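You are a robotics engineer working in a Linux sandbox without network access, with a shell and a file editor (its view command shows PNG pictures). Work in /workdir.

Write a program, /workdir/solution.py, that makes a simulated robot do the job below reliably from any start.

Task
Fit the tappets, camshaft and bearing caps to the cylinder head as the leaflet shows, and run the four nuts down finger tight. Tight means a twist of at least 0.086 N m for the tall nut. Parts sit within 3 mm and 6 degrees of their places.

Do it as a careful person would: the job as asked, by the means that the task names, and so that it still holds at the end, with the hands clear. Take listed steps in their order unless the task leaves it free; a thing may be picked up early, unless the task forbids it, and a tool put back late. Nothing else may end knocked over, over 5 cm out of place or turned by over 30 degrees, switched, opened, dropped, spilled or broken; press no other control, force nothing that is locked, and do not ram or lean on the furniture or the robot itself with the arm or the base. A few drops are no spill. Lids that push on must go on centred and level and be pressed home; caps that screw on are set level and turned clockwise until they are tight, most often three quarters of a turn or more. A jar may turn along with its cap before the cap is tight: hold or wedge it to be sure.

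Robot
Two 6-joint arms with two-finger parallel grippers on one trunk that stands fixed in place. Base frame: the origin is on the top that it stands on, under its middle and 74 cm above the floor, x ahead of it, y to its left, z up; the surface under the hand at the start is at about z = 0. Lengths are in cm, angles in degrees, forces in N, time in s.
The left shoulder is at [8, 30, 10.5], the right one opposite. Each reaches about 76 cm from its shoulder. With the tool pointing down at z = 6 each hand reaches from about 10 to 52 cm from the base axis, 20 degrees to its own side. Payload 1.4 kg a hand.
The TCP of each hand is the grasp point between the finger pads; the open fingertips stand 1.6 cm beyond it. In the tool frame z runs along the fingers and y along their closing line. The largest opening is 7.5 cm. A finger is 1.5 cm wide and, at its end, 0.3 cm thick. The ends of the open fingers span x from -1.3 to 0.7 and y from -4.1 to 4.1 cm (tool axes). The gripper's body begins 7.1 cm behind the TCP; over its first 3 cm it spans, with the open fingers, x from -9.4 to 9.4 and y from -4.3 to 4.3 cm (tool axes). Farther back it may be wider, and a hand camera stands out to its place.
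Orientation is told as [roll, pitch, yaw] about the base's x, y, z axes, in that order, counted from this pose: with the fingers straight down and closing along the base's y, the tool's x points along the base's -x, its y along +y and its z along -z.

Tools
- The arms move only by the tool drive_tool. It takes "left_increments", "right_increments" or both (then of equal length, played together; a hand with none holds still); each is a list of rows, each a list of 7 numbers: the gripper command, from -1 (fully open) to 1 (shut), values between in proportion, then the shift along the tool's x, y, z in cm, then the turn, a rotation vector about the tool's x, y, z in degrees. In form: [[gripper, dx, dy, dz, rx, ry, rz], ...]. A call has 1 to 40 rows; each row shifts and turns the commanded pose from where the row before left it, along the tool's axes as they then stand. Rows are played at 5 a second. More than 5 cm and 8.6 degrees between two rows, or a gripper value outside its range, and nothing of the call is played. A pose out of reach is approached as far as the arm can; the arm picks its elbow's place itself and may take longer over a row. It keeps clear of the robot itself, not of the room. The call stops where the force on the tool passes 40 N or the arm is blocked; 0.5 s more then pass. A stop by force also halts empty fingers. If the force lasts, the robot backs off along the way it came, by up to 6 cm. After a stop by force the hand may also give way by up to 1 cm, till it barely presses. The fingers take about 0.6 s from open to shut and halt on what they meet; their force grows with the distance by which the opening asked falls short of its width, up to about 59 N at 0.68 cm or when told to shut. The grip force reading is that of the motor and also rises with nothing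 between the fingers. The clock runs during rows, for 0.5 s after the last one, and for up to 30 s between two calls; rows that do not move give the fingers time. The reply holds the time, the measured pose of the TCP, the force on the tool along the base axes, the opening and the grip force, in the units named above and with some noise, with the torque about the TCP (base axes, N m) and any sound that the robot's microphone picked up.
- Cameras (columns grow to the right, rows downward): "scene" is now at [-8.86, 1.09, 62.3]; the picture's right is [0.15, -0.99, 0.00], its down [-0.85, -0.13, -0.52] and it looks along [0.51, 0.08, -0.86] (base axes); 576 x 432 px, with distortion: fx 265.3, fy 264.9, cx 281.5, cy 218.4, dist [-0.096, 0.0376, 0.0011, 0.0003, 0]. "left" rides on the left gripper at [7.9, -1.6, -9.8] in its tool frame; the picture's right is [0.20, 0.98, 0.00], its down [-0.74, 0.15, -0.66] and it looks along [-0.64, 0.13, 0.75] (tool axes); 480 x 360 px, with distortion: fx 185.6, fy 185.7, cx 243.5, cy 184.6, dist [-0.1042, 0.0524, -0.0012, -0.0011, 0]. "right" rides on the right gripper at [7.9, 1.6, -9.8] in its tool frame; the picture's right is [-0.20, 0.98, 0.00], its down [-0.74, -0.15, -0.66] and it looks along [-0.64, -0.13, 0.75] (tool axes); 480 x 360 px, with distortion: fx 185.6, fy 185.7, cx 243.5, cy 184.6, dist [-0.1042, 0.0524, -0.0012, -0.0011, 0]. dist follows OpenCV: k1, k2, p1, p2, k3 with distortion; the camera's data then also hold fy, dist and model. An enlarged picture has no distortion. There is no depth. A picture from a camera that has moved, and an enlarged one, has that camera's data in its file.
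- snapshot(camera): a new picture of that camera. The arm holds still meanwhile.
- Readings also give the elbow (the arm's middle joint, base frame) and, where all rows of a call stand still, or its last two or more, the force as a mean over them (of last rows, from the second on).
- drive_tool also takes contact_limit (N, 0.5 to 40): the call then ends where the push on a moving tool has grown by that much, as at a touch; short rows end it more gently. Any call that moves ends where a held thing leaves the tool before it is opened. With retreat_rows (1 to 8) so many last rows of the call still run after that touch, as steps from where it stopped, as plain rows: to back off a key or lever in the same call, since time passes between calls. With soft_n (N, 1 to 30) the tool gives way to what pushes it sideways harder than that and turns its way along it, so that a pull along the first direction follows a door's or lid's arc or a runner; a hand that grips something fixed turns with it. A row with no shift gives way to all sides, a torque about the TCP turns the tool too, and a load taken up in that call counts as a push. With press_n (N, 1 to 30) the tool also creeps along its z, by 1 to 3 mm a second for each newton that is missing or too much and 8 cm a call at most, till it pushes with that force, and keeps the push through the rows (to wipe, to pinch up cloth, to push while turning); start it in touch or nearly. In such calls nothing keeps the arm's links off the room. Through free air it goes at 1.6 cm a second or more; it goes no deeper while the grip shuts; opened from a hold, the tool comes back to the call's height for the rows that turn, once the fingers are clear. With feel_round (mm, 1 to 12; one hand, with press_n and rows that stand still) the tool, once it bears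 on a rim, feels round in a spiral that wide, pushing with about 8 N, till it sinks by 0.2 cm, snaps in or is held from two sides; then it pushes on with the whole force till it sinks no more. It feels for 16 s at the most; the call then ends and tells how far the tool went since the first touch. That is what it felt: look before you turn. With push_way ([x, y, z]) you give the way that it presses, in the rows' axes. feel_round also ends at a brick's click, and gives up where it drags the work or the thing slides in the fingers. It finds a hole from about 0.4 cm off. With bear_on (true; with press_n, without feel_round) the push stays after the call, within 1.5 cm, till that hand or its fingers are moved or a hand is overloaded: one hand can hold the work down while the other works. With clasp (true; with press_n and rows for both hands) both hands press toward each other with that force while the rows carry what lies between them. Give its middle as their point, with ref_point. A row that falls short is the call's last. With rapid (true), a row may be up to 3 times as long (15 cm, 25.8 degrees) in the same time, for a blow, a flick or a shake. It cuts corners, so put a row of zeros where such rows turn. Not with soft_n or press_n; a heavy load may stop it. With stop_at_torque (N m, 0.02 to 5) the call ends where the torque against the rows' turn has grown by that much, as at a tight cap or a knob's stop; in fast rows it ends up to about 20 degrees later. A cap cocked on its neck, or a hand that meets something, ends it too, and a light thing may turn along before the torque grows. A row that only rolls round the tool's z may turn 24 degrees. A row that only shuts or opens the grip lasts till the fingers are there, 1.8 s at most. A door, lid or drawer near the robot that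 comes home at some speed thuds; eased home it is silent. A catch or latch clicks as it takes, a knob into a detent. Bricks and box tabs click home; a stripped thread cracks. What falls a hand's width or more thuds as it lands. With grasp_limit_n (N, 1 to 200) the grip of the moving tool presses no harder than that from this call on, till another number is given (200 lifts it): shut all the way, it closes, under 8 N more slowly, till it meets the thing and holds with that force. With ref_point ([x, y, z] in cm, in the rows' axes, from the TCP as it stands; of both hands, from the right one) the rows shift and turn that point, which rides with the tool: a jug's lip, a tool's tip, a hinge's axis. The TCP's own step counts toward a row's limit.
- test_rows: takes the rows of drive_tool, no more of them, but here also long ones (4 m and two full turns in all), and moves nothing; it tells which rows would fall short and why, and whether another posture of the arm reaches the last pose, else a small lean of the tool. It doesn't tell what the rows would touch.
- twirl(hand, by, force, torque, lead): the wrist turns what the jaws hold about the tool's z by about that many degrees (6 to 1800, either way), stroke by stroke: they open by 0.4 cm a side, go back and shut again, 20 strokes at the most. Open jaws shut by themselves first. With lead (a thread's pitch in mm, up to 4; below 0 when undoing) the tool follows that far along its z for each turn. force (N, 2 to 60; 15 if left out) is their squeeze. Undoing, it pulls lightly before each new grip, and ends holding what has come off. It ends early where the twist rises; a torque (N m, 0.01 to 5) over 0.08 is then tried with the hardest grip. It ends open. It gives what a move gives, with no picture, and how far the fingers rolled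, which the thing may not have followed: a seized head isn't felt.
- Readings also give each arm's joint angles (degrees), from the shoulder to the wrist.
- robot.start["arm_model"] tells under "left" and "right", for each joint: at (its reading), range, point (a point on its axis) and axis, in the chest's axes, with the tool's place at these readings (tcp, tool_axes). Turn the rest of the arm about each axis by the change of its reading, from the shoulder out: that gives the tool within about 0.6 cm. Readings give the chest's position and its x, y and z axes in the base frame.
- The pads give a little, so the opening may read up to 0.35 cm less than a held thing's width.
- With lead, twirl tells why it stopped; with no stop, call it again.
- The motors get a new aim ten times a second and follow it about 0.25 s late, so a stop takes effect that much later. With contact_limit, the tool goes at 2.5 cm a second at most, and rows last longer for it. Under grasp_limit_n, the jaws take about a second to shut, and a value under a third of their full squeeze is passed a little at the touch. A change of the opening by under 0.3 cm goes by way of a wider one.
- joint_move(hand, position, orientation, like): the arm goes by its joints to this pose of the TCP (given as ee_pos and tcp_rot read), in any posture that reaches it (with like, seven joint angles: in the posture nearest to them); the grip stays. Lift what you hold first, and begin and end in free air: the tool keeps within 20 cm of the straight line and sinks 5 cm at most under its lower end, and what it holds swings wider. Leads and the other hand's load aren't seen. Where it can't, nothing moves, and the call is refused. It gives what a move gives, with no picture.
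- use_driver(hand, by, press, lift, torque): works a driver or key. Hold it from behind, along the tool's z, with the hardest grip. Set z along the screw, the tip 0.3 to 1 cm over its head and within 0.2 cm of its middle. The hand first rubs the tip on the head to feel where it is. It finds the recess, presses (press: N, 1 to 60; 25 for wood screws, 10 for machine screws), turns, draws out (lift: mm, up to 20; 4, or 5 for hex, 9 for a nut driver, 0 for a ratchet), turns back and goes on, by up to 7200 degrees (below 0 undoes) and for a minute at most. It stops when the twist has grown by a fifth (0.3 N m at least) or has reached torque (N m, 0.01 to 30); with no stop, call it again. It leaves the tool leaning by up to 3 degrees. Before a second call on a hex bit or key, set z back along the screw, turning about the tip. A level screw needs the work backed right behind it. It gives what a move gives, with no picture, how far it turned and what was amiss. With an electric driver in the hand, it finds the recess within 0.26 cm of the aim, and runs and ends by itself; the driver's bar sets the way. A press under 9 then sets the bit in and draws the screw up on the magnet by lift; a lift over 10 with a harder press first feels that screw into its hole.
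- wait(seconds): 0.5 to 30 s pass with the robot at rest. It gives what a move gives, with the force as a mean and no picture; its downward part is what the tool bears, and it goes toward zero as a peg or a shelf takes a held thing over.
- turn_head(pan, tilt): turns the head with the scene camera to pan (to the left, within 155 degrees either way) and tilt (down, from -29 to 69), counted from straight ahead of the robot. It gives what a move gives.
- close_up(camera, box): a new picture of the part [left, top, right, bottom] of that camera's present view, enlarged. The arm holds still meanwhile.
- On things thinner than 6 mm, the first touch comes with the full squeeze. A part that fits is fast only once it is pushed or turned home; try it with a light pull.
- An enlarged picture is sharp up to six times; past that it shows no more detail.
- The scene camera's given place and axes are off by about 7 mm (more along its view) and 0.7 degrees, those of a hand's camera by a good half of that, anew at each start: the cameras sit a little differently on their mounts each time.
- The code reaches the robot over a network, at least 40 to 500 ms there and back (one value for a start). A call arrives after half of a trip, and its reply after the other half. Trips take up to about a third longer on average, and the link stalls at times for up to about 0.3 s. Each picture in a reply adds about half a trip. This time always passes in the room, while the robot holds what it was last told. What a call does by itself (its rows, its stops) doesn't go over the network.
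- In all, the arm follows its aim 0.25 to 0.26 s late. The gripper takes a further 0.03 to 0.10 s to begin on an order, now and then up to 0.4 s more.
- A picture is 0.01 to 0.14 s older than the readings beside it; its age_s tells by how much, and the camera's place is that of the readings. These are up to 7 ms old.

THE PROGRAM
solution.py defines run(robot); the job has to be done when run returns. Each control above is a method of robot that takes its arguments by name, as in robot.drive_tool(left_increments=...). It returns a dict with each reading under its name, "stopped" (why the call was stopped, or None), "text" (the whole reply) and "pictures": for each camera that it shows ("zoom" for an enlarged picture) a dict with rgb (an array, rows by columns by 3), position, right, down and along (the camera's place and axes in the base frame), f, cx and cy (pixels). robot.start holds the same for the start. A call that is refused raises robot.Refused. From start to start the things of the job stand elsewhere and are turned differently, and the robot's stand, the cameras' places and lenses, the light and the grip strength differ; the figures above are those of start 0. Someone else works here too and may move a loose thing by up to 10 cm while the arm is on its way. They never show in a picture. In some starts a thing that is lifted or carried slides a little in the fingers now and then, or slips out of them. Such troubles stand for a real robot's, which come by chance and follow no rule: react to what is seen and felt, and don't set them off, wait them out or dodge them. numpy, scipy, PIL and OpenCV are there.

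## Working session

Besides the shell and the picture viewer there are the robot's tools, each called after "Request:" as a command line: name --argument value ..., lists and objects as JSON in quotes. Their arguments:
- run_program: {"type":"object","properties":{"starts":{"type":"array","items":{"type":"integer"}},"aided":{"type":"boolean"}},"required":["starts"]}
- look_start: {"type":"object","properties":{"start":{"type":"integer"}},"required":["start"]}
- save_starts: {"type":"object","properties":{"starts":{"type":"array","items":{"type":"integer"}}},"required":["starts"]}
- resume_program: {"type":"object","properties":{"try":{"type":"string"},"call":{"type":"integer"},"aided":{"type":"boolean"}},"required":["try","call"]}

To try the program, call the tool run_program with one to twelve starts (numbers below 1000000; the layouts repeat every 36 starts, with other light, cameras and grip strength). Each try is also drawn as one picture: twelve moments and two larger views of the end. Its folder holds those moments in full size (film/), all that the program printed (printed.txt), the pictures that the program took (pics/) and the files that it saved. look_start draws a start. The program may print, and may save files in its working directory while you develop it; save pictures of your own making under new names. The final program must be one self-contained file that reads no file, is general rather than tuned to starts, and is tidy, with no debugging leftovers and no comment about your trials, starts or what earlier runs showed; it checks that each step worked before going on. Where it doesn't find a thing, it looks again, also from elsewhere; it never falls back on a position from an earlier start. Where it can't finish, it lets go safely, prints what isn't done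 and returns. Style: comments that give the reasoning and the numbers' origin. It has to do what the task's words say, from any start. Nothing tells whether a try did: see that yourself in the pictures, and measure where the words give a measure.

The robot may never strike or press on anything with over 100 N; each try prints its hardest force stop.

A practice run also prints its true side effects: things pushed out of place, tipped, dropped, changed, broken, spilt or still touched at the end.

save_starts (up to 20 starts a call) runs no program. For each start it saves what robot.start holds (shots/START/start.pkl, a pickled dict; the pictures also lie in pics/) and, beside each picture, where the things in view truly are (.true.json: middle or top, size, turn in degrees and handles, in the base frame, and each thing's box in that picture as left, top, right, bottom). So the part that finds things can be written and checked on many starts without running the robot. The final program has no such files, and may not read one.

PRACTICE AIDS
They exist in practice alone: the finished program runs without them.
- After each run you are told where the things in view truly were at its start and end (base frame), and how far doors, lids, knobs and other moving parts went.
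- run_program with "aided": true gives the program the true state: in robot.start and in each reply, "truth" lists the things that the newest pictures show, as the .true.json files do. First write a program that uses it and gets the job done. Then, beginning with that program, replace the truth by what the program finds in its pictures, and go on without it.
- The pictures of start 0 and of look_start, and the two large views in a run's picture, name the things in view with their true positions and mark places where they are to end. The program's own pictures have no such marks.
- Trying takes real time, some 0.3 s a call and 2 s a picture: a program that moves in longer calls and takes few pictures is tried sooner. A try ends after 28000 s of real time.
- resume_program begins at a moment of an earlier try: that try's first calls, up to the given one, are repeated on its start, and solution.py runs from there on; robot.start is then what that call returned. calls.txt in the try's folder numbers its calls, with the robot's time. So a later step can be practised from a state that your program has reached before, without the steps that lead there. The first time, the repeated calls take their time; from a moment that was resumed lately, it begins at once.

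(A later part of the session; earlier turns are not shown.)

```bash
cd /workdir && cat src/j_job.py src/k_nuts.py
```

```text
# ---------------------------------------------------------------- handling the parts

class Place:
    """Where a part belongs, in the head's axes. It begins to go in at `entry` above that, and is let go at `drop`."""

    def __init__(self, name, model, point, entry, drop=0.0):
        self.name, self.model, self.seat, self.entry, self.drop = name, model, pose(point), entry, drop


NUT_SEAT = 11.8  # the top of a seated cap
NUT_SET = STUD_TOP - 0.4  # a nut slides this far onto its stud before the thread takes
PITCH = 0.125
# Where to try next when a part does not go in: the bores and holes catch from about 1.5 mm off.
PROBES = np.r_[[(0, 0, 0)] * 2, ring_points((0, 0, 0), 0.15, 6)]


class Handler(Planner):
    """Picks parts up, fits them and sets them down, checking each by sight."""

    def lose(self, part, why=""):
        """Give up on where a part is, so that it is looked for. A nut on its thread can't have gone anywhere."""
        if part.threaded:
            return Trouble(why)
        if part.handled:
            self.lost.add(part.model)
        if part.arm:
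            part.arm.load, part.arm.weight = None, 0.0
        else:
            self.doubted.append(part)
        self.parts.remove(part)
        return Trouble(why)

    def either_way_up(self, view, model, fit, screens, prior):
        """A fit, and the best one of the part turned over. To be fair, each gets a start from the other's pose."""
        def refit(start, flip, prior):
            return self.fit_part(view, model, [view.pose @ start.T @ flip], 0.5, screens, prior)

        others = [(refit(fit, flip, adjoint(flip).T @ prior @ adjoint(flip)), flip) for flip in model.flips]
        other, flip = max(others, key=lambda entry: entry[0].lead(fit))
        return best_of([fit, refit(other, inv(flip), prior)]), other

    def sight(self, arm, part, prior, *rounds):
        """Correct a part's pose by a close-up from a hand's camera, and tell whether it showed there.

        Each round is a reach in cm and the turns of the part to try; a later one is for when the match is poor.
        """
        view = self.eyes[arm.side].zoom(corners_of(part.solids()), rounds[-1][0] + 0.2, 0.6)
        screens = self.screens(view, part)
        on_green = self.upright(part) and not (part.arm or part.askew or self.on_head(part.pose))
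        model = part.model if on_green else plain(part.model)
        fit = other = Fit(inv(view.pose) @ part.pose)
        for reach, turns in rounds:
            if fit.score < 0.75:
                guesses = [part.pose @ T for T in turns]
                fit = best_of([fit, self.fit_part(view, model, guesses, reach, screens, prior, any_roll=reach > 1)])
        self.shown(view, model, fit, screens, "held" if part.arm else "", part.pose)  # dev
        unsure = bool(model.flips) and part.sure < 0.25
        if unsure:
            fit, other = self.either_way_up(view, model, fit, screens, prior)
            self.shown(view, model, other, screens, "flipped %.2f" % (part.sure + fit.lead(other)))  # dev
        # A bright tappet mirrors what is round it, so it may match less well than the other parts do.
        if best_of([fit, other]).merit < (0.45 if part.model is self.large else 0.5):
            return False
        part.sure += unsure * fit.lead(other)
        flipped = part.sure < -0.03  # one picture's verdict scatters by about that much
        T = view.pose @ (other if flipped else fit).T
        if part.arm:
            self.carry(arm, part, inv(arm.tool()) @ T)
        else:
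            part.rests = T
        if flipped:
            part.sure = -part.sure
            raise Trouble(f"the {model.name} lies another way up")
        return True

    def locate(self, arm, part, reach):
        """Find a resting part anew, for someone may have moved it."""
        yaws = (0, -20, 20) if reach > 0.7 and part.model is self.nut and self.upright(part) else (0,)
        tilt = 3 if part.askew or self.on_head(part.pose) else 0.7
        prior = prior_at(part.pose, (1, 1, 0.3), (tilt, tilt, 6), part.model.middle)
        if not self.sight(arm, part, prior, (reach, [flat_pose(0, 0, 0, yaw) for yaw in yaws])):
            raise self.lose(part, f"a {part.model.name} is not where it should be")

    def check_hold(self, arm, part):
        """See how the part sits in the fingers. It can only slide and pivot between them."""
        if arm.opening < 1.0:
            raise self.lose(part, f"the {part.model.name} slipped out of the fingers")
        pads = inv(part.held) @ pose(0.7 * Z)
        pivots = [pads @ pose(R=about(Y, angle)) @ inv(pads) for angle in (0, -10, 10, -20, 20, -35, 35)]
        prior = prior_at(part.held, (0.4, 0.1, 0.4), (1.5, 5, 1.5), pads[:3, 3])
        if not self.sight(arm, part, prior, (0.5, pivots[:1]), (0.9, pivots)):
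            raise Trouble(f"the {part.model.name} does not show in the fingers")

    def carry(self, arm, part, held):
        part.arm, part.held, part.place, part.askew, part.handled = arm, held, None, False, True
        arm.load = balls_of(part.model, 0.8)
        arm.load[:, :3] = apply(held, arm.load[:, :3])
        arm.weight, arm.weight_at = Camshaft.weight * (part.model is self.camshaft), apply(held, Camshaft.weight_at)

    def pick(self, part, move):
        arm, grasp, model = move.arm, move.grasp, part.model
        arm.grip(move.opening, 2, grasp_limit_n=200)
        arm.snags.append(arm.posture(part.pose @ grasp))
        arm.travel(arm.posture(drawn_back(part.pose @ grasp, RISE)), self.obstacles(arm))
        miss = np.zeros(3)
        for height, reach in ((1.5, 2.0), (0.0, 0.6)):
            self.locate(arm, part, reach)
            q = arm.posture(part.pose @ grasp)
            if arm.chain.room(q) < 0.5 or arm.gaps(q, self.obstacles(arm, part), tips=0.8) < -0.45:
                raise Trouble(f"no room for the hand at the {model.name}")
            target = drawn_back(part.pose @ grasp, height)
            # What the first step missed by sideways, beyond friction's usual 1.5 mm, the second would miss by again.
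            stopped = arm.straight(pose(-miss * [1, 1, 0] * (1 - 0.15 / max(np.hypot(*miss[:2]), 0.15))) @ target)
            miss = (arm.tool() - target)[:3, 3]
            self.say(arm, "stage", target)  # dev
            if stopped or np.linalg.norm(miss) > (1.2 if height else 0.9):
                raise Trouble(f"the hand does not get to the {model.name}")
        if miss[2] > 0.35 and arm.lower(target) > 0.45:
            raise Trouble(f"something holds the hand up over the {model.name}")
        arm.grip(0, 5)
        self.say(arm, "shut", part.pose @ grasp)  # dev
        if not 0.5 < move.opening - arm.opening < WIDE + 0.5 or arm.opening < 1.0:
            raise Trouble(f"the fingers did not get the {model.name}")
        arm.snags.pop()
        # The closing fingers have squared the part up and centred it; a nut may have been caught by its corners.
        held = inv(arm.tool()) @ part.pose @ move.turn
        middle = apply(held, move.hold[:3, 3])
        held = pose(middle * [1, 0, 1], turn(np.cross(held[:3, :3] @ move.hold[:3, 1], Y))) @ pose(-middle) @ held
        self.carry(arm, part, held @ flat_pose(0, 0, 0, 30 * (model is self.nut and arm.opening > 1.78)))
        arm.straight(up(arm.tool(), RISE - 0.5))
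        self.say(arm, "lifted")  # dev
        self.check_hold(arm, part)

    def let_go(self, arm, part):
        """Open and draw back: straight up on the head, and out from under the part on the mat."""
        part.rests, part.arm, arm.load = part.pose, None, None
        arm.unload()
        arm.grip(arm.opening + NARROW, 3)
        back = nudge(arm.tool(), [0, 0, -2.2, 0, 0, 0])
        free = np.isfinite(reach_costs(arm, back)) and arm.gaps(arm.posture(back), self.obstacles(arm, part)) > 0.5
        if free and not self.on_head(part.pose):
            arm.straight(back, 0.5)
            arm.straight(up(arm.tool(), 1.5))
        else:
            arm.straight(drawn_back(arm.tool(), RISE - 1))

    def hold_costs(self, arm, part, ends):
        """What it costs to bring the part, as it is really held, to each of the poses."""
        tools = np.asarray(ends) @ inv(part.held)
        costs = reach_costs(arm, tools)
        near = np.isfinite(costs)
        costs[near] += room_costs(arm, tools[near], arm.opening + NARROW, self.obstacles(arm), 0.3)
        return costs

    def set_down(self, arm, part, wish=None, outcome=None):
        """Put the held part on the mat at the wished pose, from which it falls to the outcome; else on a near spot."""
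        if wish is None or self.hold_costs(arm, part, [wish])[0] == np.inf:
            lies = part.model.waits if part.model is self.camshaft else [lie for lie, _ in part.model.lies]
            ends, kinds = self.slots(part, 200, lies)
            ends = ends[:, None] @ part.model.grips.turns
            costs = self.hold_costs(arm, part, ends) + np.linalg.norm(ends[..., :3, 3] - part.pose[:3, 3], axis=-1) / 20
            costs += MOVE * kinds[:, None] * (part.model is not self.camshaft)
            if costs.min() == np.inf:
                raise Trouble(f"no spot to put the {part.model.name} down")
            wish, outcome = ends[np.unravel_index(costs.argmin(), costs.shape)], None
        arm.travel(arm.posture(up(wish @ inv(part.held), RISE - 1)), self.obstacles(arm))
        self.check_hold(arm, part)
        arm.straight(up(wish @ inv(part.held), 0.9))
        arm.lower(up(wish @ inv(part.held), -0.1))
        self.say(arm, "set down", wish @ inv(part.held))  # dev
        self.let_go(arm, part)
        part.rests = wish if outcome is None else outcome
        self.locate(arm, part, 2.0)

    def lay_down(self, arm, part):
        """The last resort: let the held part down onto whatever is under it."""
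        tools = np.array([up(arm.tool(), -fall) for fall in np.arange(0, 40, 0.2)])
        q = arm.posture(tools)
        q = q[np.logical_and.accumulate(arm.chain.room(q) > 0.5)]
        free = np.logical_and.accumulate(arm.gaps(q, self.obstacles(arm), load=arm.load) > 0)
        arm.straight(tools[max(free.sum() - 1, 0)])
        self.let_go(arm, part)
        self.lose(part)

    def head_near(self, arm, T):
        """The head as this hand's camera sees it round a pose: what is left of the arm's errors cancels in it."""
        head = self.sight_head(arm, apply(self.head, T[:3, 3]))
        return self.head if head is None else head  # where fitted parts hide it, the calibration has to do

    def insert(self, arm, part, place, seat):
        """Bring the held part to its seat (head's axes). It goes in freely or not at all, so it is never forced."""
        arm.travel(arm.posture(up(self.head @ seat @ inv(part.held), place.entry + 2)), self.obstacles(arm), 1.2)
        for probe in PROBES:
            self.check_hold(arm, part)
            if self.hold_costs(arm, part, [up(self.head @ seat, place.drop + 0.4)])[0] == np.inf:
                raise Trouble(f"the {part.model.name} has shifted too far in the fingers")
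            arm.straight(up(self.head_near(arm, seat) @ seat @ inv(part.held), place.entry + 0.7))
            tool = pose(probe) @ self.head_near(arm, seat) @ seat @ inv(part.held)
            arm.land(up(tool, place.entry + 0.4), tries=4)
            self.say(arm, "hover", up(tool, place.entry + 0.4))  # dev
            short = arm.lower(up(tool, place.entry - 0.7))
            self.say(arm, "peck", up(tool, place.entry))  # dev
            if short < 0.42:
                break
            arm.push(up(tool, -1.0), up(tool, 1.8))
        else:
            raise Trouble(f"the {part.model.name} does not go in")
        depth = -0.15
        if place.drop:  # the fingers must stay clear of the bore's rim, so a tappet slides the last bit by itself
            heights = np.arange(0, place.entry, 0.05)
            gaps = arm.gaps(arm.posture(np.array([up(tool, height) for height in heights])), self.obstacles(arm))
            depth = heights[np.argmax(gaps > 0.15)]
        arm.lower(up(tool, depth))
        self.say(arm, "seat", up(tool, depth))  # dev
        self.let_go(arm, part)
        part.rests = self.head @ seat

    def seen_on_head(self, arm, part, place):
        """A part's pose in the head's axes, both seen from one posture; and the head as that arm has it."""
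        head = self.head_near(arm, place.seat)
        part.rests = head @ inv(self.head) @ part.rests
        self.locate(arm, part, 0.8)
        seen = inv(head) @ part.rests
        # One camera tells distance only to about 3 mm, so within that the part is taken to be over its place.
        ray = unit(seen[:3, 3] - apply(inv(head), self.eyes[arm.side].where()[:3, 3]))
        along = (place.seat - seen)[:2, 3] @ ray[:2] / (ray[:2] @ ray[:2] + 0.1)
        seen = pose(np.clip(along, -0.3, 0.3) * ray) @ seen
        part.rests = self.head @ seen
        return seen, head

    def check_seat(self, arm, part, place):
        """The part counts as fitted if it is seen well within the task's 3 mm and 6 degrees."""
        seen, _ = self.seen_on_head(arm, part, place)
        turns = part.model.grips.turns
        off = min((gap(place.seat @ turn, seen) for turn in turns), key=lambda d: np.linalg.norm(d[3:]))
        off[5] *= len(turns) <= 2  # tappets and nuts may be turned any way
        self.note("   seat off", off[:3], np.degrees(off[3:]), truth=part)  # dev
        if np.linalg.norm(off[:3]) > 0.25 or np.linalg.norm(off[3:]) > np.radians(4.5):
            raise Trouble(f"the {part.model.name} does not sit in its place")
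        part.place = place

    def bring(self, part, move, place=None, outcome=None):
        """Make a move. It ends in the place if there is one, otherwise on the mat."""
        self.note("move", part.model.name, move.arm.side, move.cost, part.pose[:3, 3], place.name if place else move.end[:3, 3], "lean", angle_between(move.hold[:3, 2], -Z), move.arm.posture(part.pose @ move.grasp).round(), move.arm.posture(move.end @ move.hold).round())  # dev
        self.pick(part, move)
        if place is None:
            self.set_down(move.arm, part, move.end, outcome)
            return
        seats = place.seat @ part.model.grips.turns
        costs = self.hold_costs(move.arm, part, up(self.head @ seats, place.drop + 0.4))
        if costs.min() == np.inf:
            raise Trouble(f"the {part.model.name} can't be fitted as it sits in the fingers")
        self.insert(move.arm, part, place, seats[costs.argmin()])
        self.check_seat(move.arm, part, place)


# ---------------------------------------------------------------- running the nuts down

# The squeeze is the torque limit: a hexagon cams the fingers apart at no less than the squeeze times its side,
# 15 N x 0.98 cm = 0.147 N m, and with the pads' friction at about 0.22 N m. The task asks for 0.086 N m.
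NUT_GRIP = 15.0
NUT_OPEN = 2.6  # clears the corners, 1.96 cm apart, as the fingers swing back


class Fitter(Handler):
    """Runs the nuts down. The wrist can't point straight down this high, so the leaning hand swings round the stud."""

    def choose_stroke(self, nut, spans):
        """The arm, the tool's pose on the nut at a stroke's start, and which of the spans (degrees) it has room for."""
        best = (np.inf,)
        holds = up(self.nut.grips.holds, 0.1)
        tools = yaws(15)[None] @ holds[:, None]
        low = up(nut.pose, NUT_SEAT - nut.pose[2, 3])
        for arm in self.arms.values():
            costs = np.maximum(reach_costs(arm, nut.pose @ tools), reach_costs(arm, low @ tools))
            near = np.isfinite(costs)
            if near.any():
                solids = self.obstacles(arm, nut, parked(self.other(arm)))
                costs[near] += room_costs(arm, low @ tools[near], NUT_OPEN, solids)
            costs += self.nut.grips.efforts[:, None] + self.rng.uniform(0, 0.5 * self.setbacks, costs.shape)
            costs += 0.5 * (np.abs(arm.q - parked(arm)).max() < 3)  # the hand that is out anyway goes first
            for span in spans:
                worst = np.max([np.roll(costs, k, 1) for k in range(span // 15 + 1)], axis=0)[:, ::4] + 240 / span
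                hold, start = np.unravel_index(worst.argmin(), worst.shape)
                if worst.min() < best[0]:
                    best = (worst.min(), arm, tools[hold, 4 * start], span)
        if best[0] == np.inf:
            raise Trouble("no hand has room to turn a nut")
        self.note("stroke", best[0], best[1].side, best[3], best[1].posture(nut.pose @ best[2]))  # dev
        return best[1:]

    def follow_nut(self, arm, nut):
        """Look at a nut on its stud, and give its pose as this arm has it."""
        seen, head = self.seen_on_head(arm, nut, nut.place)
        self.note("   nut", seen[:3, 3] - nut.place.seat[:3, 3], yaw_of(seen[:3, 0]), angle_between(seen[:3, 2], Z), truth=nut)  # dev
        if np.linalg.norm((seen - nut.place.seat)[:2, 3]) > 0.3 or angle_between(seen[:3, 2], Z) > 8:
            nut.place = nut.place if nut.threaded else None
            raise Trouble("a nut does not sit on its stud")
        seen = flat_pose(*nut.place.seat[:2, 3], seen[2, 3], yaw_of(seen[:3, 0]))
        nut.rests = self.head @ seen
        return head @ seen

    def reach_nut(self, arm, nut, grasp):
        """Bring the open fingers round the nut, and give its pose as this arm has it."""
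        self.park(self.other(arm))
        arm.grip(Nut.across + WIDE, 2)
        arm.travel(arm.posture(up(nut.pose @ grasp, 2.5)), self.obstacles(arm), 1.2)
        T = self.follow_nut(arm, nut)
        arm.straight(up(T @ grasp, 1.2))
        arm.land(T @ grasp, 0.1, 3)
        if np.linalg.norm((arm.tool() - T @ grasp)[:3, 3]) > 0.5:
            raise Trouble("the hand met something at a nut")
        return T

    def swing(self, arm, T, grasp, start, end, pitch=0.0, **options):
        """Swing the hand round the nut at T, between two angles that count clockwise."""
        angles = np.linspace(start, end, 2 + abs(end - start) // 8)[1:]
        tools = np.array([T @ flat_pose(0, 0, -pitch * angle / 360, -angle) @ grasp for angle in angles])
        return arm.glide(arm.posture(tools), **options)

    def leave_nut(self, arm, nut):
        arm.grip(NUT_OPEN, 2)
        arm.straight(up(arm.tool(), 2.5))
        self.follow_nut(arm, nut)

    def run_down(self, nut):
        """Turn the nut stroke by stroke until the twist rises, with a look at it after every second turn."""
        arm, grasp, span = self.choose_stroke(nut, (120, 60))
        T = self.reach_nut(arm, nut, grasp)
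        while not nut.snug:
            before = nut.pose[2, 3]
            for _ in range(720 // span):
                arm.grip(0, 4, grasp_limit_n=NUT_GRIP)
                self.say(arm, "grip", T @ grasp)  # dev
                stopped = self.swing(arm, T, grasp, 0, span, PITCH, stop_at_torque=0.15)
                nut.snug = stopped or arm.opening > Nut.across + 0.06  # or it has begun to cam the fingers apart
                if nut.snug:
                    self.say(arm, "snug")  # dev
                    break
                arm.grip(NUT_OPEN, 2)
                T, nut.rests = (up(at, -PITCH * span / 360) for at in (T, nut.rests))
                self.swing(arm, T, grasp, span, 0)
            else:
                T = self.follow_nut(arm, nut)
                nut.threaded |= nut.pose[2, 3] < NUT_SET - PITCH
                if nut.pose[2, 3] > before - PITCH / 2:
                    nut.place = nut.place if nut.threaded else None  # where the thread has not taken, it is set on anew
                    raise Trouble("a nut does not run down")
        self.leave_nut(arm, nut)

    def tighten(self, nut):
        """A last short stroke. A tight nut forces the fingers apart, stays behind them and is seen to be down."""
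        arm, grasp, _ = self.choose_stroke(nut, (30,))
        T = self.reach_nut(arm, nut, grasp)
        arm.grip(0, 5, grasp_limit_n=NUT_GRIP)
        before, opening = nut.pose, arm.opening
        self.swing(arm, T, grasp, 0, 22)
        forced = arm.opening - opening
        self.say(arm, "proved %.2f" % forced)  # dev
        self.leave_nut(arm, nut)
        turned = wrap(yaw_of(before[:3, 0]) - yaw_of(nut.pose[:3, 0]), 60)
        self.note("   turned", turned)  # dev
        if forced < 0.05 or turned > 16:
            nut.snug = turned < 20 and nut.pose[2, 3] < NUT_SEAT + 0.2
            raise Trouble("a nut still turns")
        if nut.pose[2, 3] > NUT_SEAT + 0.2:
            raise Trouble("a nut is stiff before it is down")
        nut.tight = True
```

```bash
cd /workdir && cat src/l_seek.py src/m_run.py; cat devtail.py ev.py
```

```text
# ---------------------------------------------------------------- parts that have fallen onto something

# Along the camshaft, bright steel and black shaft take turns at these places.
STRIPES = np.array([-9.6, -8.1, -6, -3.9, -2.4, 0, 2.4, 3.7, 6, 8.3, 9.6, 11.4])


class Seeker(Fitter):
    """Finds a lost part that does not lie level on the bare mat: by what has changed, and then from two sides."""

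    def __init__(self, robot):
        super().__init__(robot)
        self.before = None  # head and rest from the pole, when no part was astray
        self.fitted_before = []

    def head_view(self, margin=1.0):
        return self.eyes["scene"].zoom(corners_of(moved(self.head_model.bulk + rest_solids(), self.head)), margin)

    def remember_head(self):
        if self.before is None or not (self.setbacks or self.missing()):
            self.before, self.fitted_before = self.head_view(), [part for part in self.parts if part.place]

    def supports(self):
        return self.fixtures() + self.part_solids()

    def changes(self):
        """The patches on and round the head that look different now, and that no known part explains."""
        view, before = self.head_view(), self.before
        pixels = before.pixel(view.ray(grid_of(view)) @ view.read[:3, :3].T @ before.read[:3, :3])
        ratio = np.log((view.soft(1.0) + 20) / (before.colours(pixels, 1.0) + 20))
        changed = (np.abs(ratio - np.median(ratio, (0, 1))).max(-1) > 0.12) & before.inside(pixels)
        green = greenness(view)
        changed &= green < np.percentile(green, 95) - 0.15  # neither the mat that a part has bared, nor shadows on it
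        explained = [s for part in self.parts if part not in self.fitted_before for s in part.solids()]
        changed &= ~silhouette(view, explained, 0.3)
        changed = cv2.morphologyEx(changed.astype(np.uint8), cv2.MORPH_CLOSE, np.ones((9, 9)))
        return patches_of(view, cv2.morphologyEx(changed, cv2.MORPH_OPEN, np.ones((3, 3))), self.supports())

    def shaken(self, model, T, view):
        """Guesses near T: its corners are turned by about 5 mm, and its distance is changed by about 1 cm."""
        corners, middle = corners_of(model.solids) - model.middle, apply(T, model.middle)
        levers = np.array([np.linalg.norm(np.cross(axis, corners), axis=1).max() for axis in (X, Y, Z)])
        middles = middle + np.outer(self.rng.normal(0, 1, 30), unit(middle - view.pose[:3, 3]))
        return [pose(at, T[:3, :3] @ turn(self.rng.normal(0, 0.55 / levers))) @ pose(-model.middle) for at in middles]

    def candidates(self, model, rounds, reach, patch=None, view=None):
        """The best merit that rounds of guesses reach in a view (else the pole's), that view, and the likely poses."""
        view = view or self.eyes["scene"].zoom(apply(rounds[0][0], corners_of(model.solids)), reach + 1.5)

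        def rated(guesses, reach):
            fit = self.fit_part(view, plain(model), guesses, reach, self.screens(view),
                                lambda T: prior_at(T, (1 + reach, 1 + reach, 2.5), 15, model.middle), 5)
            overlap = 1.0
            if patch:
                shape = silhouette(patch.view, moved(model.solids, view.pose @ fit.T))
                overlap = (shape & patch.mask).sum() / max(min(shape.sum(), patch.mask.sum()), 1)
            self.shown(view, plain(model), fit, self.screens(view), f"fallen rank merit {fit.proof * min(1.0, overlap / 0.6):.2f} overlap {overlap:.2f}")  # dev
            return fit.proof * min(1.0, overlap / 0.6), view.pose @ fit.T

        found = best_first(rated(guesses, reach) for guesses in rounds)
        for rank in (0, 1, 2, 0, 1, 2, 0, 0, 0, 0) if patch else ():  # a fair match may have a good one close by
            if found[0][0] < 0.8 and found[rank][0] > 0.3:
                found[rank] = best_first([found[rank], rated(self.shaken(model, found[rank][1], view), 1.2)])[0]
                found = best_first(found)
        return found[0][0], view, [T for merit, T in found if merit > max(0.45, 0.8 * found[0][0])]

    def candidates_in(self, patch, model):
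        """A small part: first as it would lie on something level, then at random; a long one lies along the patch."""
        yaw = patch.yaw_for(model)
        rounds = [[T[:3, :3] for T in self.lies_at(model, rank, (0, 0, 0), yaw)] for rank in range(len(model.lies))]
        for _ in range(4):
            if yaw is None:
                rounds.append(Rotation.random(60, self.rng).as_matrix())
            else:
                way = self.rng.normal(yaw, 6, 30) + self.rng.choice([0, 180], 30)
                slope, roll = self.rng.normal(0, 18, 30), self.rng.uniform(0, 360, 30)
                rounds.append(spin(2, way) @ spin(1, slope) @ spin(0, roll))
        rounds = [[pose(patch.middle, R) @ pose(-model.middle) for R in turns] for turns in rounds]
        return self.candidates(model, rounds, 1 + min(abs(model.length - patch.length), 12) / 2, patch)

    def resting_camshafts(self):
        """The camshaft's origins and directions (head's axes) all round the head, each as low as its weight gets."""
        step, model = REST[0, 3] / 20, self.camshaft  # so the grid has a line in the saddles and one in the rest
        grid = np.stack(np.meshgrid(*[np.arange(-70, 71) * step] * 2, indexing="ij"), -1)
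        ground = np.zeros(grid.shape[:2])
        for solid in moved(self.supports(), inv(self.head)):
            if solid.corners[:, 2].max() < STUD_TOP + 1:
                under = solid.distance(np.dstack([grid, ground * 0 + solid.middle[2]])) < 0
                ground[under] = np.maximum(ground[under], solid.corners[:, 2].max())
        ball = model.journal ** 2 - (grid[69:72, 69:72] ** 2).sum(-1)
        ground = grey_dilation(ground, structure=np.sqrt(ball)).astype(np.float32)
        spots = grid[45:108, 36:105].reshape(-1, 2)  # from 16 cm before the head to 24 behind, and 22 to either side
        along, slopes, found = np.linspace(model.tail, 13, 25), np.arange(-10, 11) / 20, []
        for way in yaws(3)[:, :2, 1]:
            i, j = np.rint((spots[:, None] + np.outer(along, way)) / step + 70).astype(int).transpose(2, 0, 1)
            least = ground[i, j] + (model.sprocket - model.journal) * (along == 13)
            heights = np.array([(least - slope * (along - model.weight_at[1])).max(1) for slope in slopes])
            slope = slopes[heights.argmin(0)]
            found.append(np.c_[spots, heights.min(0) - slope * model.weight_at[1], unit(np.c_[spots * 0 + way, slope])])
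        return np.hsplit(np.concatenate(found), 2)

    def striped_candidates(self, view):
        """The camshaft: from the resting poses in which its black and bright stretches show best."""
        origins, ways = self.resting_camshafts()
        T = inv(view.pose) @ self.head
        pixels = view.pixel(apply(T, origins + Z / 2)[:, None] + (ways @ T[:3, :3].T)[:, None] * STRIPES[:, None])
        u, v = np.clip(np.rint(pixels).astype(int), 0, view.size - 1).transpose(2, 0, 1)
        green, light = greenness(view), np.log(view.soft(0.8).mean(-1) + 12)
        bare = green > np.percentile(green, 90) - 0.15
        contrast = np.diff(light[v, u]) * (-1) ** np.arange(1, len(STRIPES))
        merit = np.clip(contrast, -0.3, 0.7).sum(1) - 0.7 * bare[v, u].sum(1)
        guesses = []
        for _ in range(36):
            best = merit.argmax()
            across = unit(np.cross(ways[best], Z))
            guesses.append(self.head @ pose(origins[best], np.c_[across, ways[best], np.cross(across, ways[best])]))
            merit[(np.linalg.norm(origins - origins[best], axis=1) < 1.2) & (ways @ ways[best] > 0.99)] = -np.inf
        return self.candidates(self.camshaft, np.split(np.array(guesses), 12), 0.7, view=view)

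    def view_from_above(self):
        """A list with a hand's view of head and rest, if a hand can get over whatever may stick up from them."""
        points = apply(self.head, [(x, y, 8) for x in (-5, 1, 7, 13) for y in (-11, -4, 4, 11)])
        self.unknown = ANY_PART + moved([box((-12, 20), (-18, 18), (0, 16))], self.head)
        arm = self.go_and_see(points, [], lambda rays: -unit(rays)[:, 2], (11, 22))
        views = [self.eyes[arm.side].zoom(points, 4.0)] if arm else []
        if arm:
            self.park(arm)
        return views

    def confirm(self, model, far, candidates):
        """The pole's view tells distance poorly. A hand looks across its line of sight, wherever on that the part
        would be borne by something, and what it finds has to hold in both views. Gives that arm and the part."""
        ray = unit(apply(candidates[0], model.middle) - far.pose[:3, 3])
        shifts = np.outer(np.linspace(-1, 1, 13), np.clip(25 / model.length, 1.5, 6) * ray)
        balls, rounds = balls_of(model, 0.8)[:, :3], []
        for T in candidates:
            gaps = clearance(apply(T, balls) + shifts[:, None], 0.0, self.supports())
            borne = shifts[(gaps > -1.5) & (gaps < 0.7)]  # a bore is 1.3 cm deep
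            rounds += [[pose(shift) @ T for shift in borne]] if len(borne) else []
        guesses = sum(rounds, [])
        along = np.linspace(-6, 6, 5)[:, None] * Y * (model is self.camshaft)

        def crosswise(rays):
            return np.linalg.norm(np.cross(rays, ray), axis=1) / (rays ** 2).sum(1)

        def prior(T):
            return prior_at(inv(far.pose) @ view.pose @ T, (0.3, 0.3, 1.5), 8, model.middle)

        for _ in range(2 if guesses else 0):
            points = np.concatenate([apply(T, model.middle + along) for T in guesses])
            self.unknown = ANY_PART + [s for T in guesses for s in moved(model.solids, T)]
            arm = self.go_and_see(points, self.bodies(), crosswise, (4, 16))
            if arm is None:
                break
            head = self.head_near(arm, inv(self.head) @ guesses[0])
            view = self.eyes[arm.side].zoom(points, min(model.length / 2, 4) + 1, 0.6)
            view.pose = self.head @ inv(head) @ view.pose
            found = []
            for some in rounds:
                fit = self.fit_part(view, plain(model), some, 0.8, self.screens(view), prior, 6)
                again = self.fit_part(far, plain(model), [view.pose @ fit.T], 0.4, self.screens(far), prior_of(0.3, 2))
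                found.append((min(fit.merit, again.merit + 0.1), view.pose @ fit.T))
                self.shown(view, plain(model), fit, self.screens(view), "confirm %.2f" % again.merit, candidates[0])  # dev
            merit, T = best_first(found)[0]
            if merit > (0.7 if model is self.camshaft else 0.58):  # its many edges find more matches by chance
                if model is self.nut and T[2, 2] < 0:  # a nut is the same either way up
                    T = T @ pose(model.height * Z, about(Y, 180))
                self.parts.append(Part(model, T, askew=True))
                self.note("confirmed", self.parts[-1].middle, angle_between(T[:3, 2], Z), truth=self.parts[-1])  # dev
                return arm, self.parts[-1]
            self.park(arm)
        return None, None

    def search_fallen(self, model, places):
        """A part may also have fallen into one of the open places, and is then left there if it sits right."""
        if model is self.camshaft:
            found = [self.striped_candidates(self.head_view(9.0))]
            if found[0][0] < 0.65:  # end on, it shows the pole no stripes
                found += [self.striped_candidates(view) for view in self.view_from_above()]
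        else:
            patches = self.changes()[:3] + self.patches(self.eyes["scene"].snapshot())[:3]
            self.note("patches", *[(patch.middle, round(patch.area, 1), round(patch.length, 1)) for patch in patches])  # dev
            found = [self.candidates_in(patch, model) for patch in patches]
        found += [self.candidates(model, [[part.pose]], 0.5) for part in self.doubted if part.model is model]
        for _, view, candidates in best_first(found)[:3]:
            arm, part = self.confirm(model, view, candidates) if candidates else (None, None)
            self.unknown = ANY_PART
            if part:
                for place in places:
                    off = np.linalg.norm(apply(self.head @ place.seat, model.middle) - part.middle)
                    if place.model is model and off < 0.5:
                        self.check_seat(arm, part, place)
                self.park(arm)
                return


# ---------------------------------------------------------------- the job

class Job(Seeker):
    """The leaflet's steps in their order, each tried anew after a setback."""

    def __init__(self, robot):
        super().__init__(robot)
        # A tappet's foot enters at the rim, the camshaft's journals at the saddles' edges, a cap at the studs' tips.
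        self.places = [Place(f"the {model.name} at {y} cm", model, (0, y, DECK), RIM - DECK, 0.45)
                       for model, ys in ((self.large, (-2.4, 2.4)), (self.small, (-9.6, 9.6))) for y in ys]
        self.places.append(Place("the camshaft", self.camshaft, (0, 0, 10.0), 1.5))
        self.places += [Place(f"the cap at {y} cm", self.cap, (0, y, TOWER_TOP), STUD_TOP - TOWER_TOP)
                        for y in (-TOWER_Y, TOWER_Y)]
        self.places += [Place(f"the nut at {x}, {y} cm", self.nut, (x, y, NUT_SET), STUD_TOP - NUT_SET)
                        for x in (-STUD_X, STUD_X) for y in (-TOWER_Y, TOWER_Y)]
        self.calibrated = []

    def open_places(self):
        return [place for place in self.places if not any(part.place is place for part in self.parts)]

    def loose_nuts(self):
        return [part for part in self.parts if part.model is self.nut and part.place and not part.tight]

    def get_ready(self):
        for arm in self.arms.values():
            self.park(arm)
        if self.calibration is None:
            self.find_head()
        if self.leaflet is None:
            self.find_room()
        for arm in self.arms.values():
            if arm not in self.calibrated:
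                self.calibrate(arm)
                self.calibrated.append(arm)
                self.park(arm)

    def fit_next(self):
        """One move toward the leaflet's first open step: the cheapest pairing of its parts and places."""
        for arm in self.arms.values():
            self.park(arm)
        self.calibration.solve()
        self.remember_head()
        model = self.open_places()[0].model
        places = [place for place in self.open_places() if place.model is model]
        parts = [part for part in self.parts if part.model is model and not part.place]
        if not parts:
            self.lost.add(model)
            raise Trouble(f"a {model.name} is not to be found")
        for part in parts:
            if not self.upright(part):
                move, outcome = self.plan_righting(part)
                if move is None:
                    raise self.lose(part, f"no hand can stand the {model.name} up")
                self.bring(part, move, None, outcome)
                return
        goals = [up(self.head @ place.seat, place.drop) for place in places]
        moves = [[self.plan(part, model.grips, [goal]) for goal in goals] for part in parts]
        costs = np.array([[move.cost if move else 3 * MOVE + 3 for move in row] for row in moves])
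        i, j = min(zip(*linear_sum_assignment(costs)), key=lambda pair: costs[pair])
        move = moves[i][j] if costs[i, j] < 2 * MOVE + 2 else self.plan_with_stops(parts[i], goals[j])
        if move is None:
            raise self.lose(parts[i], f"no hand can bring the {model.name}")
        self.bring(parts[i], move, None if move.goal is None else places[j])

    def recover(self):
        """Get the hands empty and clear of everything."""
        for arm in self.arms.values():
            part = next((part for part in self.parts if part.arm is arm), None)
            if part:
                arm.grip(0, 3)
            if part and arm.opening < 1.0:
                self.lose(part)
                part = None
            if np.abs(arm.q - parked(arm)).max() < 3:
                continue
            if not part and arm.asked < 1:
                arm.grip(arm.opening + NARROW, 3)
            if arm.gaps(arm.q, self.obstacles(arm), load=arm.load) < 2:
                rises = [h for h in (RISE, 3, 2, 1) if arm.chain.room(arm.posture(up(arm.tool(), h))) > 0.5]
                arm.straight(up(arm.tool(), max(rises, default=0)))
            arm.settle(arm.tool(), 0.2, 2)
            try:
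                if part:
                    self.set_down(arm, part)
            except Trouble:
                if part.arm and part in self.parts and self.setbacks > 4:
                    self.lay_down(arm, part)
                raise

    def step(self):
        if len(self.calibrated) < 2:
            self.get_ready()
        if self.unknown or (self.missing() and self.setbacks):
            self.survey()
            for model in self.missing():
                if model in self.lost:
                    self.search_fallen(model, self.open_places())
            self.search_hidden()
            self.unknown = []
            self.surveyed()  # dev
        nut = next(iter(self.loose_nuts()), None)
        if nut and nut.snug:
            self.tighten(nut)
        elif nut:
            self.run_down(nut)
        elif self.open_places():
            self.fit_next()

    def work(self):
        """Go on until all is done, or until many tries in a row have brought nothing further."""
        upset, done, tries = False, 0, 0
        while (self.open_places() or self.loose_nuts()) and self.setbacks < 10 and tries < 30:
            try:
                if upset:
                    self.recover()
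                upset = False
                self.step()
            except Exception as trouble:  # also a refused call, or sums that a senseless picture has upset
                print(f"Setback: {trouble}.")
                self.troubled()  # dev
                upset, self.setbacks = True, self.setbacks + 1
            tries += 1
            progress = sum(bool(part.place) + part.tight for part in self.parts)
            if progress > done:
                done, tries, self.setbacks, self.doubted = progress, 0, 0, []
                for arm in self.arms.values():
                    arm.snags = []

    def finish(self):
        for _ in range(3):
            try:
                if self.setbacks:
                    self.recover()
                for arm in self.arms.values():
                    self.park(arm)
                break
            except Exception as trouble:
                print(f"The hands could not be drawn back: {trouble}.")
                self.setbacks += 1
        undone = [place.name + " is not fitted" for place in self.open_places()]
        undone += [nut.place.name + " is not tight" for nut in self.loose_nuts()]
        print("Not done: " + "; ".join(undone) + "." if undone else "All parts are fitted and the four nuts are tight.")


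def run(robot):
    job = Job(robot)
    job.work()
    job.finish()


# ---- development tail (not part of the final program)
import pickle as _pickle, time as _time, os as _os, traceback as _tb
cv2.setNumThreads(1)
np.set_printoptions(precision=2,suppress=True,linewidth=220,floatmode='fixed',sign=' ')
_log=open('dev.txt','w'); _print=print
def print(*a,**k):
    _print(*a,file=_log,flush=True)
    if a and str(a[0]).startswith(('Not done','All parts','real ','The hands')): _print(str(a[0])[:200])
def _pack(r):
    r=dict(r)
    if r.get('pictures'):
        r['pictures']={k:dict(p,rgb=cv2.imencode('.png',np.asarray(p['rgb']),[cv2.IMWRITE_PNG_COMPRESSION,1])[1]) for k,p in r['pictures'].items()}
    return r
class Recorder:
    def __init__(s,robot):
        s._robot=robot; s.start=robot.start; s.Refused=robot.Refused; s.count=0; s.things={}; s.last=robot.start; s.truth=robot.start.get('truth') or []; s.alltruth=list(s.truth)
        s.file=open('log.pkl','wb'); s.put(('start',{},_pack(robot.start)))
    def put(s,x): _pickle.dump(x,s.file); s.file.flush()
    def __getattr__(s,name):
        f=getattr(s._robot,name)
        def call(**kw):
            r=f(**kw); s.count+=1; s.put((name,kw,_pack(r)))
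            if r.get('pictures') and 'truth' in r: s.truth=r['truth']; s.alltruth+=r['truth']
            if 'time_s' in r: s.last=r
            if name=='drive_tool' and s.extra(): print('  ',s.count,'!!',s.extra())
            return r
        return call
    def extra(s): return [l for l in s.last['text'].split('\n') if l and not l.startswith(('time_s','left_','right_','chest','head pan')) and 'allow a turn' not in l and 'stops so far' not in l]
def _note(s,*a,truth=None):
    t=''
    if truth is not None:
        m=apply(truth.pose,truth.model.middle)
        t=[(t['name'][:7],t['centre'],t['yaw'],t['tilt']) for t in s.robot.truth if truth.model.name.split()[-1] in t['name'] and np.linalg.norm(np.array(t['centre'])-m)<2.2]
    print(s.robot.count,'t%.0f'%s.robot.last['time_s'],*['%.2f'%x if isinstance(x,float) else x for x in a],t,flush=True)
def _shown(s,view,model,fit,screens,note='',guess=None):
    name=getattr(model,'name',type(model).__name__)
    s.robot.put(('fit',s.robot.count,dict(name=name,note=note,T=fit.T,pose=view.pose,score=fit.score,count=fit.count,screens=[(x.corners,x.planes) for x in screens],plain=getattr(model,'outline',None) is ANY)))
    if name=='Head': guess=s.head
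    g=''
    if guess is not None:
        d=gap(guess,view.pose@fit.T); g='%s %s'%(d[:3],np.degrees(d[3:]))
    print('    ',s.robot.count,view.eye.name,'sees',name,note,'%.2f'%fit.score,fit.count,g)
def _say(s,arm,what,T=None,twist=False):
    e='' if T is None else 'err %s %s'%((arm.tool()-T)[:3,3],np.degrees(gap(T,arm.tool())[3:]))
    if twist: e+=' twist %.3f M %s'%(np.linalg.solve(arm.chain.jacobian(arm.q).T,STIFFNESS*(arm.aim-arm.q))[5]/100,s.robot.last[arm.side+'_moment'])
    print('  ',s.robot.count,what,e,'F',np.round(s.robot.last[arm.side+'_contact_force']),'op',arm.opening,s.robot.last[arm.side+'_finger_force'])
def _surveyed(s):
    s.note('survey: missing',[m.name for m in s.missing()],'head',s.head[:2,3],yaw_of(s.head[:3,0]),'cpu',_time.process_time())
    for p in s.parts:
        if p.place: continue
        m=apply(p.pose,p.model.middle); T=[t for t in s.robot.alltruth if p.model.name.split()[-1] in t['name'] and (p.model.name.split()[0] in t['name'])]
        t=min(T,key=lambda t:np.linalg.norm(m-t['centre'])) if T else None
        print('     ',p.model.name,m,'yaw %.0f tilt %.0f'%(yaw_of(p.pose[:3,1]),angle_between(p.pose[:3,2],Z)),t and (m-t['centre'],t['yaw'],t['tilt']))
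def _troubled(s):
    if not isinstance(__import__('sys').exc_info()[1],Trouble): print(_tb.format_exc()); _print('EXCEPTION',_tb.format_exc()[-600:])
    s.note('TROUBLE at',[f.name for f in _tb.extract_tb(__import__('sys').exc_info()[2])][1:],[(a.side,a.tool()[:3,3]) for a in s.arms.values()])
Cell.note=_note; Cell.shown=_shown; Cell.say=_say; Cell.surveyed=_surveyed; Cell.troubled=_troubled
_run=run
def run(robot):
    t=_time.time()
    try: _run(Recorder(robot))
    finally: print('real %.0f cpu %.0f'%(_time.time()-t,_time.process_time()))
"""ev.py 019 : drops and setbacks of a batch"""
import sys,glob,os,re
for d in sorted(glob.glob('/workdir/runs/%s_start*'%sys.argv[1]),key=lambda d:int(d.split('start')[1])):
    if len(sys.argv)>2 and d.split('start')[1] not in sys.argv[2:]: continue
    f=d+'/dev.txt' if os.path.exists(d+'/dev.txt') else d+'/printed.txt'
    print('==',os.path.basename(d)); last=None; k=0; n='0'
    for l in open(f):
        m=re.match(r'\s*(\d+) ',l)
        if m: n=m.group(1)
        if 'slipped out' in l and last and 'INJECT' in last: continue
        if re.search('INJECT|Setback|confirmed|Traceback|Error|All parts|Not done',l) or ('!!' in l and 'torque grew' not in l):
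            l=l.strip()[:150]
            if l!=last:
                k+=1
                if k<(60 if len(sys.argv)>2 else 16): print('  ',n,l)
            last=l
```

```bash
cd /workdir && grep -v "sees\|^   [0-9]* \(stage\|shut\|lifted\|hover\|peck\|seat\|set down\)" runs/027_start43/dev.txt | cut -c1-260 | tail -70
```

```text
161 t285 survey: missing [] head [31.09 -4.80] 0.05 cpu 78.42 
      camshaft [44.08 -4.82  3.64] yaw 91 tilt 1 (array([ 0.08, -0.42, -0.06]), -90.0, 0)
      cap [ 15.06 -17.99   0.86] yaw -175 tilt 0 (array([ 0.06, -0.19, -0.04]), 5.0, 0)
      cap [ 54.07  28.31   0.83] yaw 174 tilt 0 (array([-0.03, -0.19, -0.07]), 174.0, 0)
      large tappet [ 19.26  15.72   1.32] yaw 90 tilt 0 (array([ 0.06, -0.18,  0.02]), 176.0, 0)
      small tappet [ 38.99 -40.33   1.20] yaw 90 tilt 0 (array([ 0.09, -0.13, -0.10]), -37.0, 0)
      small tappet [ 48.11  22.18   1.21] yaw 90 tilt 0 (array([ 0.01, -0.12, -0.09]), 109.0, 0)
      nut [ 42.62 -32.68   0.71] yaw 156 tilt 0 (array([ 0.02, -0.08,  0.01]), 38.0, 0)
      nut [ 45.37 -24.31   0.70] yaw 134 tilt 0 (array([-0.03, -0.11, -0.00]), -165.0, 0)
      nut [ 41.81  21.69   0.70] yaw 111 tilt 0 (array([ 0.01, -0.11, -0.00]), -129.0, 0)
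      nut [ 42.52  15.14   0.70] yaw 107 tilt 0 (array([ 0.02, -0.16,  0.00]), 47.0, 0)
      large tappet [ 38.92 -11.21   1.36] yaw -5 tilt 90 (array([ 0.12, -0.21, -0.04]), 174.0, 91)
161 t285 move large tappet right 4.87 [39.04 -9.92  1.36] [ 48.38 -43.19   1.45] lean 90.00 [ 29.00  28.00  90.00  56.00  95.00  49.00] [-20.00  18.00 108.00  18.00  90.00  -2.00] 
   173 !! ['stopped in row 6 (right hand): the held thing left the tool; the commanded pose is now the measured one']
Setback: a part slipped out of the fingers.
173 t332 TROUBLE at ['step', 'fit_next', 'bring', 'set_down', 'travel', 'travel', 'glide', 'drive'] [('left', array([ 25.88,  37.57,  16.81])), ('right', array([ 43.91, -16.53,  10.42]))] 
194 t344 patches (array([32.93, -8.62, 10.50]), np.float64(1.4), np.float64(2.6)) (array([ 64.06,   5.91,   1.20]), np.float64(7.7), np.float64(19.8)) 
208 t420 confirmed [38.57 -8.68  4.85] 127.63 []
210 t428 survey: missing [] head [31.09 -4.80] 0.05 cpu 152.99 
      camshaft [44.08 -4.82  3.63] yaw 91 tilt 1 (array([ 0.08, -0.42, -0.07]), -90.0, 0)
      cap [ 15.06 -17.99   0.86] yaw -175 tilt 0 (array([ 0.06, -0.19, -0.04]), 5.0, 0)
      cap [ 54.07  28.31   0.83] yaw 174 tilt 0 (array([-0.03, -0.19, -0.07]), 174.0, 0)
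      large tappet [ 19.26  15.72   1.32] yaw 90 tilt 0 (array([ 0.06, -0.18,  0.02]), 176.0, 0)
      small tappet [ 38.99 -40.33   1.20] yaw 90 tilt 0 (array([ 0.09, -0.13, -0.10]), -37.0, 0)
      small tappet [ 48.11  22.19   1.21] yaw 90 tilt 0 (array([ 0.01, -0.11, -0.09]), 109.0, 0)
      nut [ 42.62 -32.68   0.71] yaw 156 tilt 0 (array([ 0.02, -0.08,  0.01]), 38.0, 0)
      nut [ 45.37 -24.31   0.70] yaw 134 tilt 0 (array([-0.03, -0.11, -0.00]), -165.0, 0)
      nut [ 41.81  21.69   0.70] yaw 111 tilt 0 (array([ 0.01, -0.11, -0.00]), -129.0, 0)
      nut [ 42.52  15.14   0.70] yaw 107 tilt 0 (array([ 0.02, -0.16,  0.00]), 47.0, 0)
      large tappet [38.57 -8.68  4.85] yaw -62 tilt 128 (array([-0.13,  2.22,  0.35]), 161.0, 88)
211 t428 move large tappet right 10.31 [39.60 -8.63  5.65] [ 20.84 -42.78   1.45] lean 120.00 [  36.00   29.00   82.00   61.00  100.00   37.00] [-24.00  15.00 125.00  61.00 107.00 -31.00] 
Setback: the fingers did not get the large tappet.
219 t459 TROUBLE at ['step', 'fit_next', 'bring', 'pick'] [('left', array([ 25.59,  37.63,  17.08])), ('right', array([40.20, -7.58,  5.42]))] 
224 t470 move large tappet left 10.49 [41.28 -7.76  5.27] [ 33.46  42.19   1.45] lean 96.00 [-44.00  31.00  86.00  30.00  91.00 -40.00] [ 24.00  24.00 101.00  62.00  91.00  -3.00] 
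Setback: the fingers did not get the large tappet.
232 t499 TROUBLE at ['step', 'fit_next', 'bring', 'pick'] [('left', array([39.99, -8.21,  4.93])), ('right', array([ 26.21, -36.55,  15.76]))] 
238 t511 move large tappet right 11.18 [41.23 -8.46  5.13] [ 24.62 -26.94   1.45] lean 102.00 [  39.00   22.00   93.00   47.00  110.00   41.00] [ 39.00 -27.00 152.00  42.00 108.00 -62.00] 
Setback: the fingers did not get the large tappet.
246 t539 TROUBLE at ['step', 'fit_next', 'bring', 'pick'] [('left', array([ 25.92,  37.60,  17.18])), ('right', array([38.65, -9.27,  4.93]))] 
252 t550 move large tappet left 11.65 [40.18 -9.60  4.93] [ 24.17  31.10   1.45] lean 114.00 [-43.00  48.00  55.00  58.00 101.00 -35.00] [-14.00  11.00 127.00  63.00  77.00  32.00] 
Setback: the fingers did not get the large tappet.
260 t582 TROUBLE at ['step', 'fit_next', 'bring', 'pick'] [('left', array([39.95, -7.51,  4.80])), ('right', array([ 26.49, -36.68,  15.92]))] 
266 t597 move large tappet left 11.44 [41.01 -7.97  5.24] [ 30.61  43.33   1.45] lean 108.00 [-43.00  37.00  73.00  43.00  96.00 -37.00] [ 45.00  15.00 118.00  54.00 108.00 -73.00] 
Setback: the fingers did not get the large tappet.
274 t625 TROUBLE at ['step', 'fit_next', 'bring', 'pick'] [('left', array([39.17, -6.75,  4.28])), ('right', array([ 26.49, -36.68,  15.92]))] 
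280 t641 move large tappet right 11.44 [40.63 -7.23  4.73] [ 32.91 -25.92   1.45] lean 120.00 [ 23.00  24.00  96.00  41.00  61.00   5.00] [  6.00  35.00  94.00  75.00  87.00   7.00] 
Setback: a large tappet is not where it should be.
284 t658 TROUBLE at ['step', 'fit_next', 'bring', 'pick', 'locate'] [('left', array([ 26.06,  37.47,  17.01])), ('right', array([40.56, -9.25,  8.21]))] 
304 t669 patches (array([32.97, -8.61, 10.50]), np.float64(1.4), np.float64(2.6)) (array([ 63.99,   5.94,   1.20]), np.float64(7.8), np.float64(19.8)) 
312 t731 confirmed [32.77 -7.61  8.33] 144.90 []
314 t739 survey: missing [] head [31.14 -4.77] 0.07 cpu 285.65 
      camshaft [44.13 -4.79  3.64] yaw 91 tilt 1 (array([ 0.13, -0.39, -0.06]), -90.0, 0)
      cap [ 15.11 -17.97   0.86] yaw -175 tilt 0 (array([ 0.11, -0.17, -0.04]), 5.0, 0)
      cap [ 54.10  28.34   0.83] yaw 174 tilt 0 (array([ 0.00, -0.16, -0.07]), 174.0, 0)
      large tappet [ 19.30  15.74   1.32] yaw 90 tilt 0 (array([ 0.10, -0.16,  0.02]), 176.0, 0)
      small tappet [ 39.05 -40.30   1.20] yaw 90 tilt 0 (array([ 0.15, -0.10, -0.10]), -37.0, 0)
      small tappet [ 48.14  22.22   1.21] yaw 90 tilt 0 (array([ 0.04, -0.08, -0.09]), 109.0, 0)
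      nut [ 42.67 -32.64   0.71] yaw 98 tilt 0 (array([ 0.07, -0.04,  0.01]), 38.0, 0)
      nut [ 45.43 -24.28   0.70] yaw 134 tilt 0 (array([ 0.03, -0.08, -0.00]), -165.0, 0)
      nut [ 41.84  21.72   0.70] yaw 111 tilt 0 (array([ 0.04, -0.08, -0.00]), -129.0, 0)
      nut [ 42.55  15.17   0.70] yaw 107 tilt 0 (array([ 0.05, -0.13,  0.00]), 47.0, 0)
      large tappet [32.77 -7.61  8.33] yaw -71 tilt 145 (array([-5.93,  3.29,  3.83]), 161.0, 88)
315 t739 move large tappet left 13.00 [33.49 -7.41  9.40] [ 19.82  39.47   1.45] lean 114.00 [-52.00  11.00 108.00  19.00  86.00 -41.00] [ 68.00  -2.00 141.00  53.00 117.00 -36.00] 
Setback: the fingers did not get the large tappet.
323 t773 TROUBLE at ['step', 'fit_next', 'bring', 'pick'] [('left', array([33.61, -5.57, 10.46])), ('right', array([ 26.30, -36.51,  16.01]))] 
330 t788 move large tappet left 9.47 [34.61 -6.34 10.42] [ 25.14  34.12   0.64] lean 66.00 [-67.00  12.00 134.00 -37.00  40.00 -31.00] [-22.00  15.00 132.00  59.00  59.00  46.00] 
Setback: a large tappet is not where it should be.
336 t808 TROUBLE at ['step', 'fit_next', 'bring', 'pick', 'locate'] [('left', array([33.23, -6.09, 11.75])), ('right', array([ 26.30, -36.51,  16.01]))] 
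Not done: the large tappet at -2.4 cm is not fitted; the large tappet at 2.4 cm is not fitted; the small tappet at -9.6 cm is not fitted; the small tappet at 9.6 cm is not fitted; the camshaft is not fitted; the cap at -6.0 cm is not fitted; the cap at 6.0 cm 
real 1123 cpu 315
```

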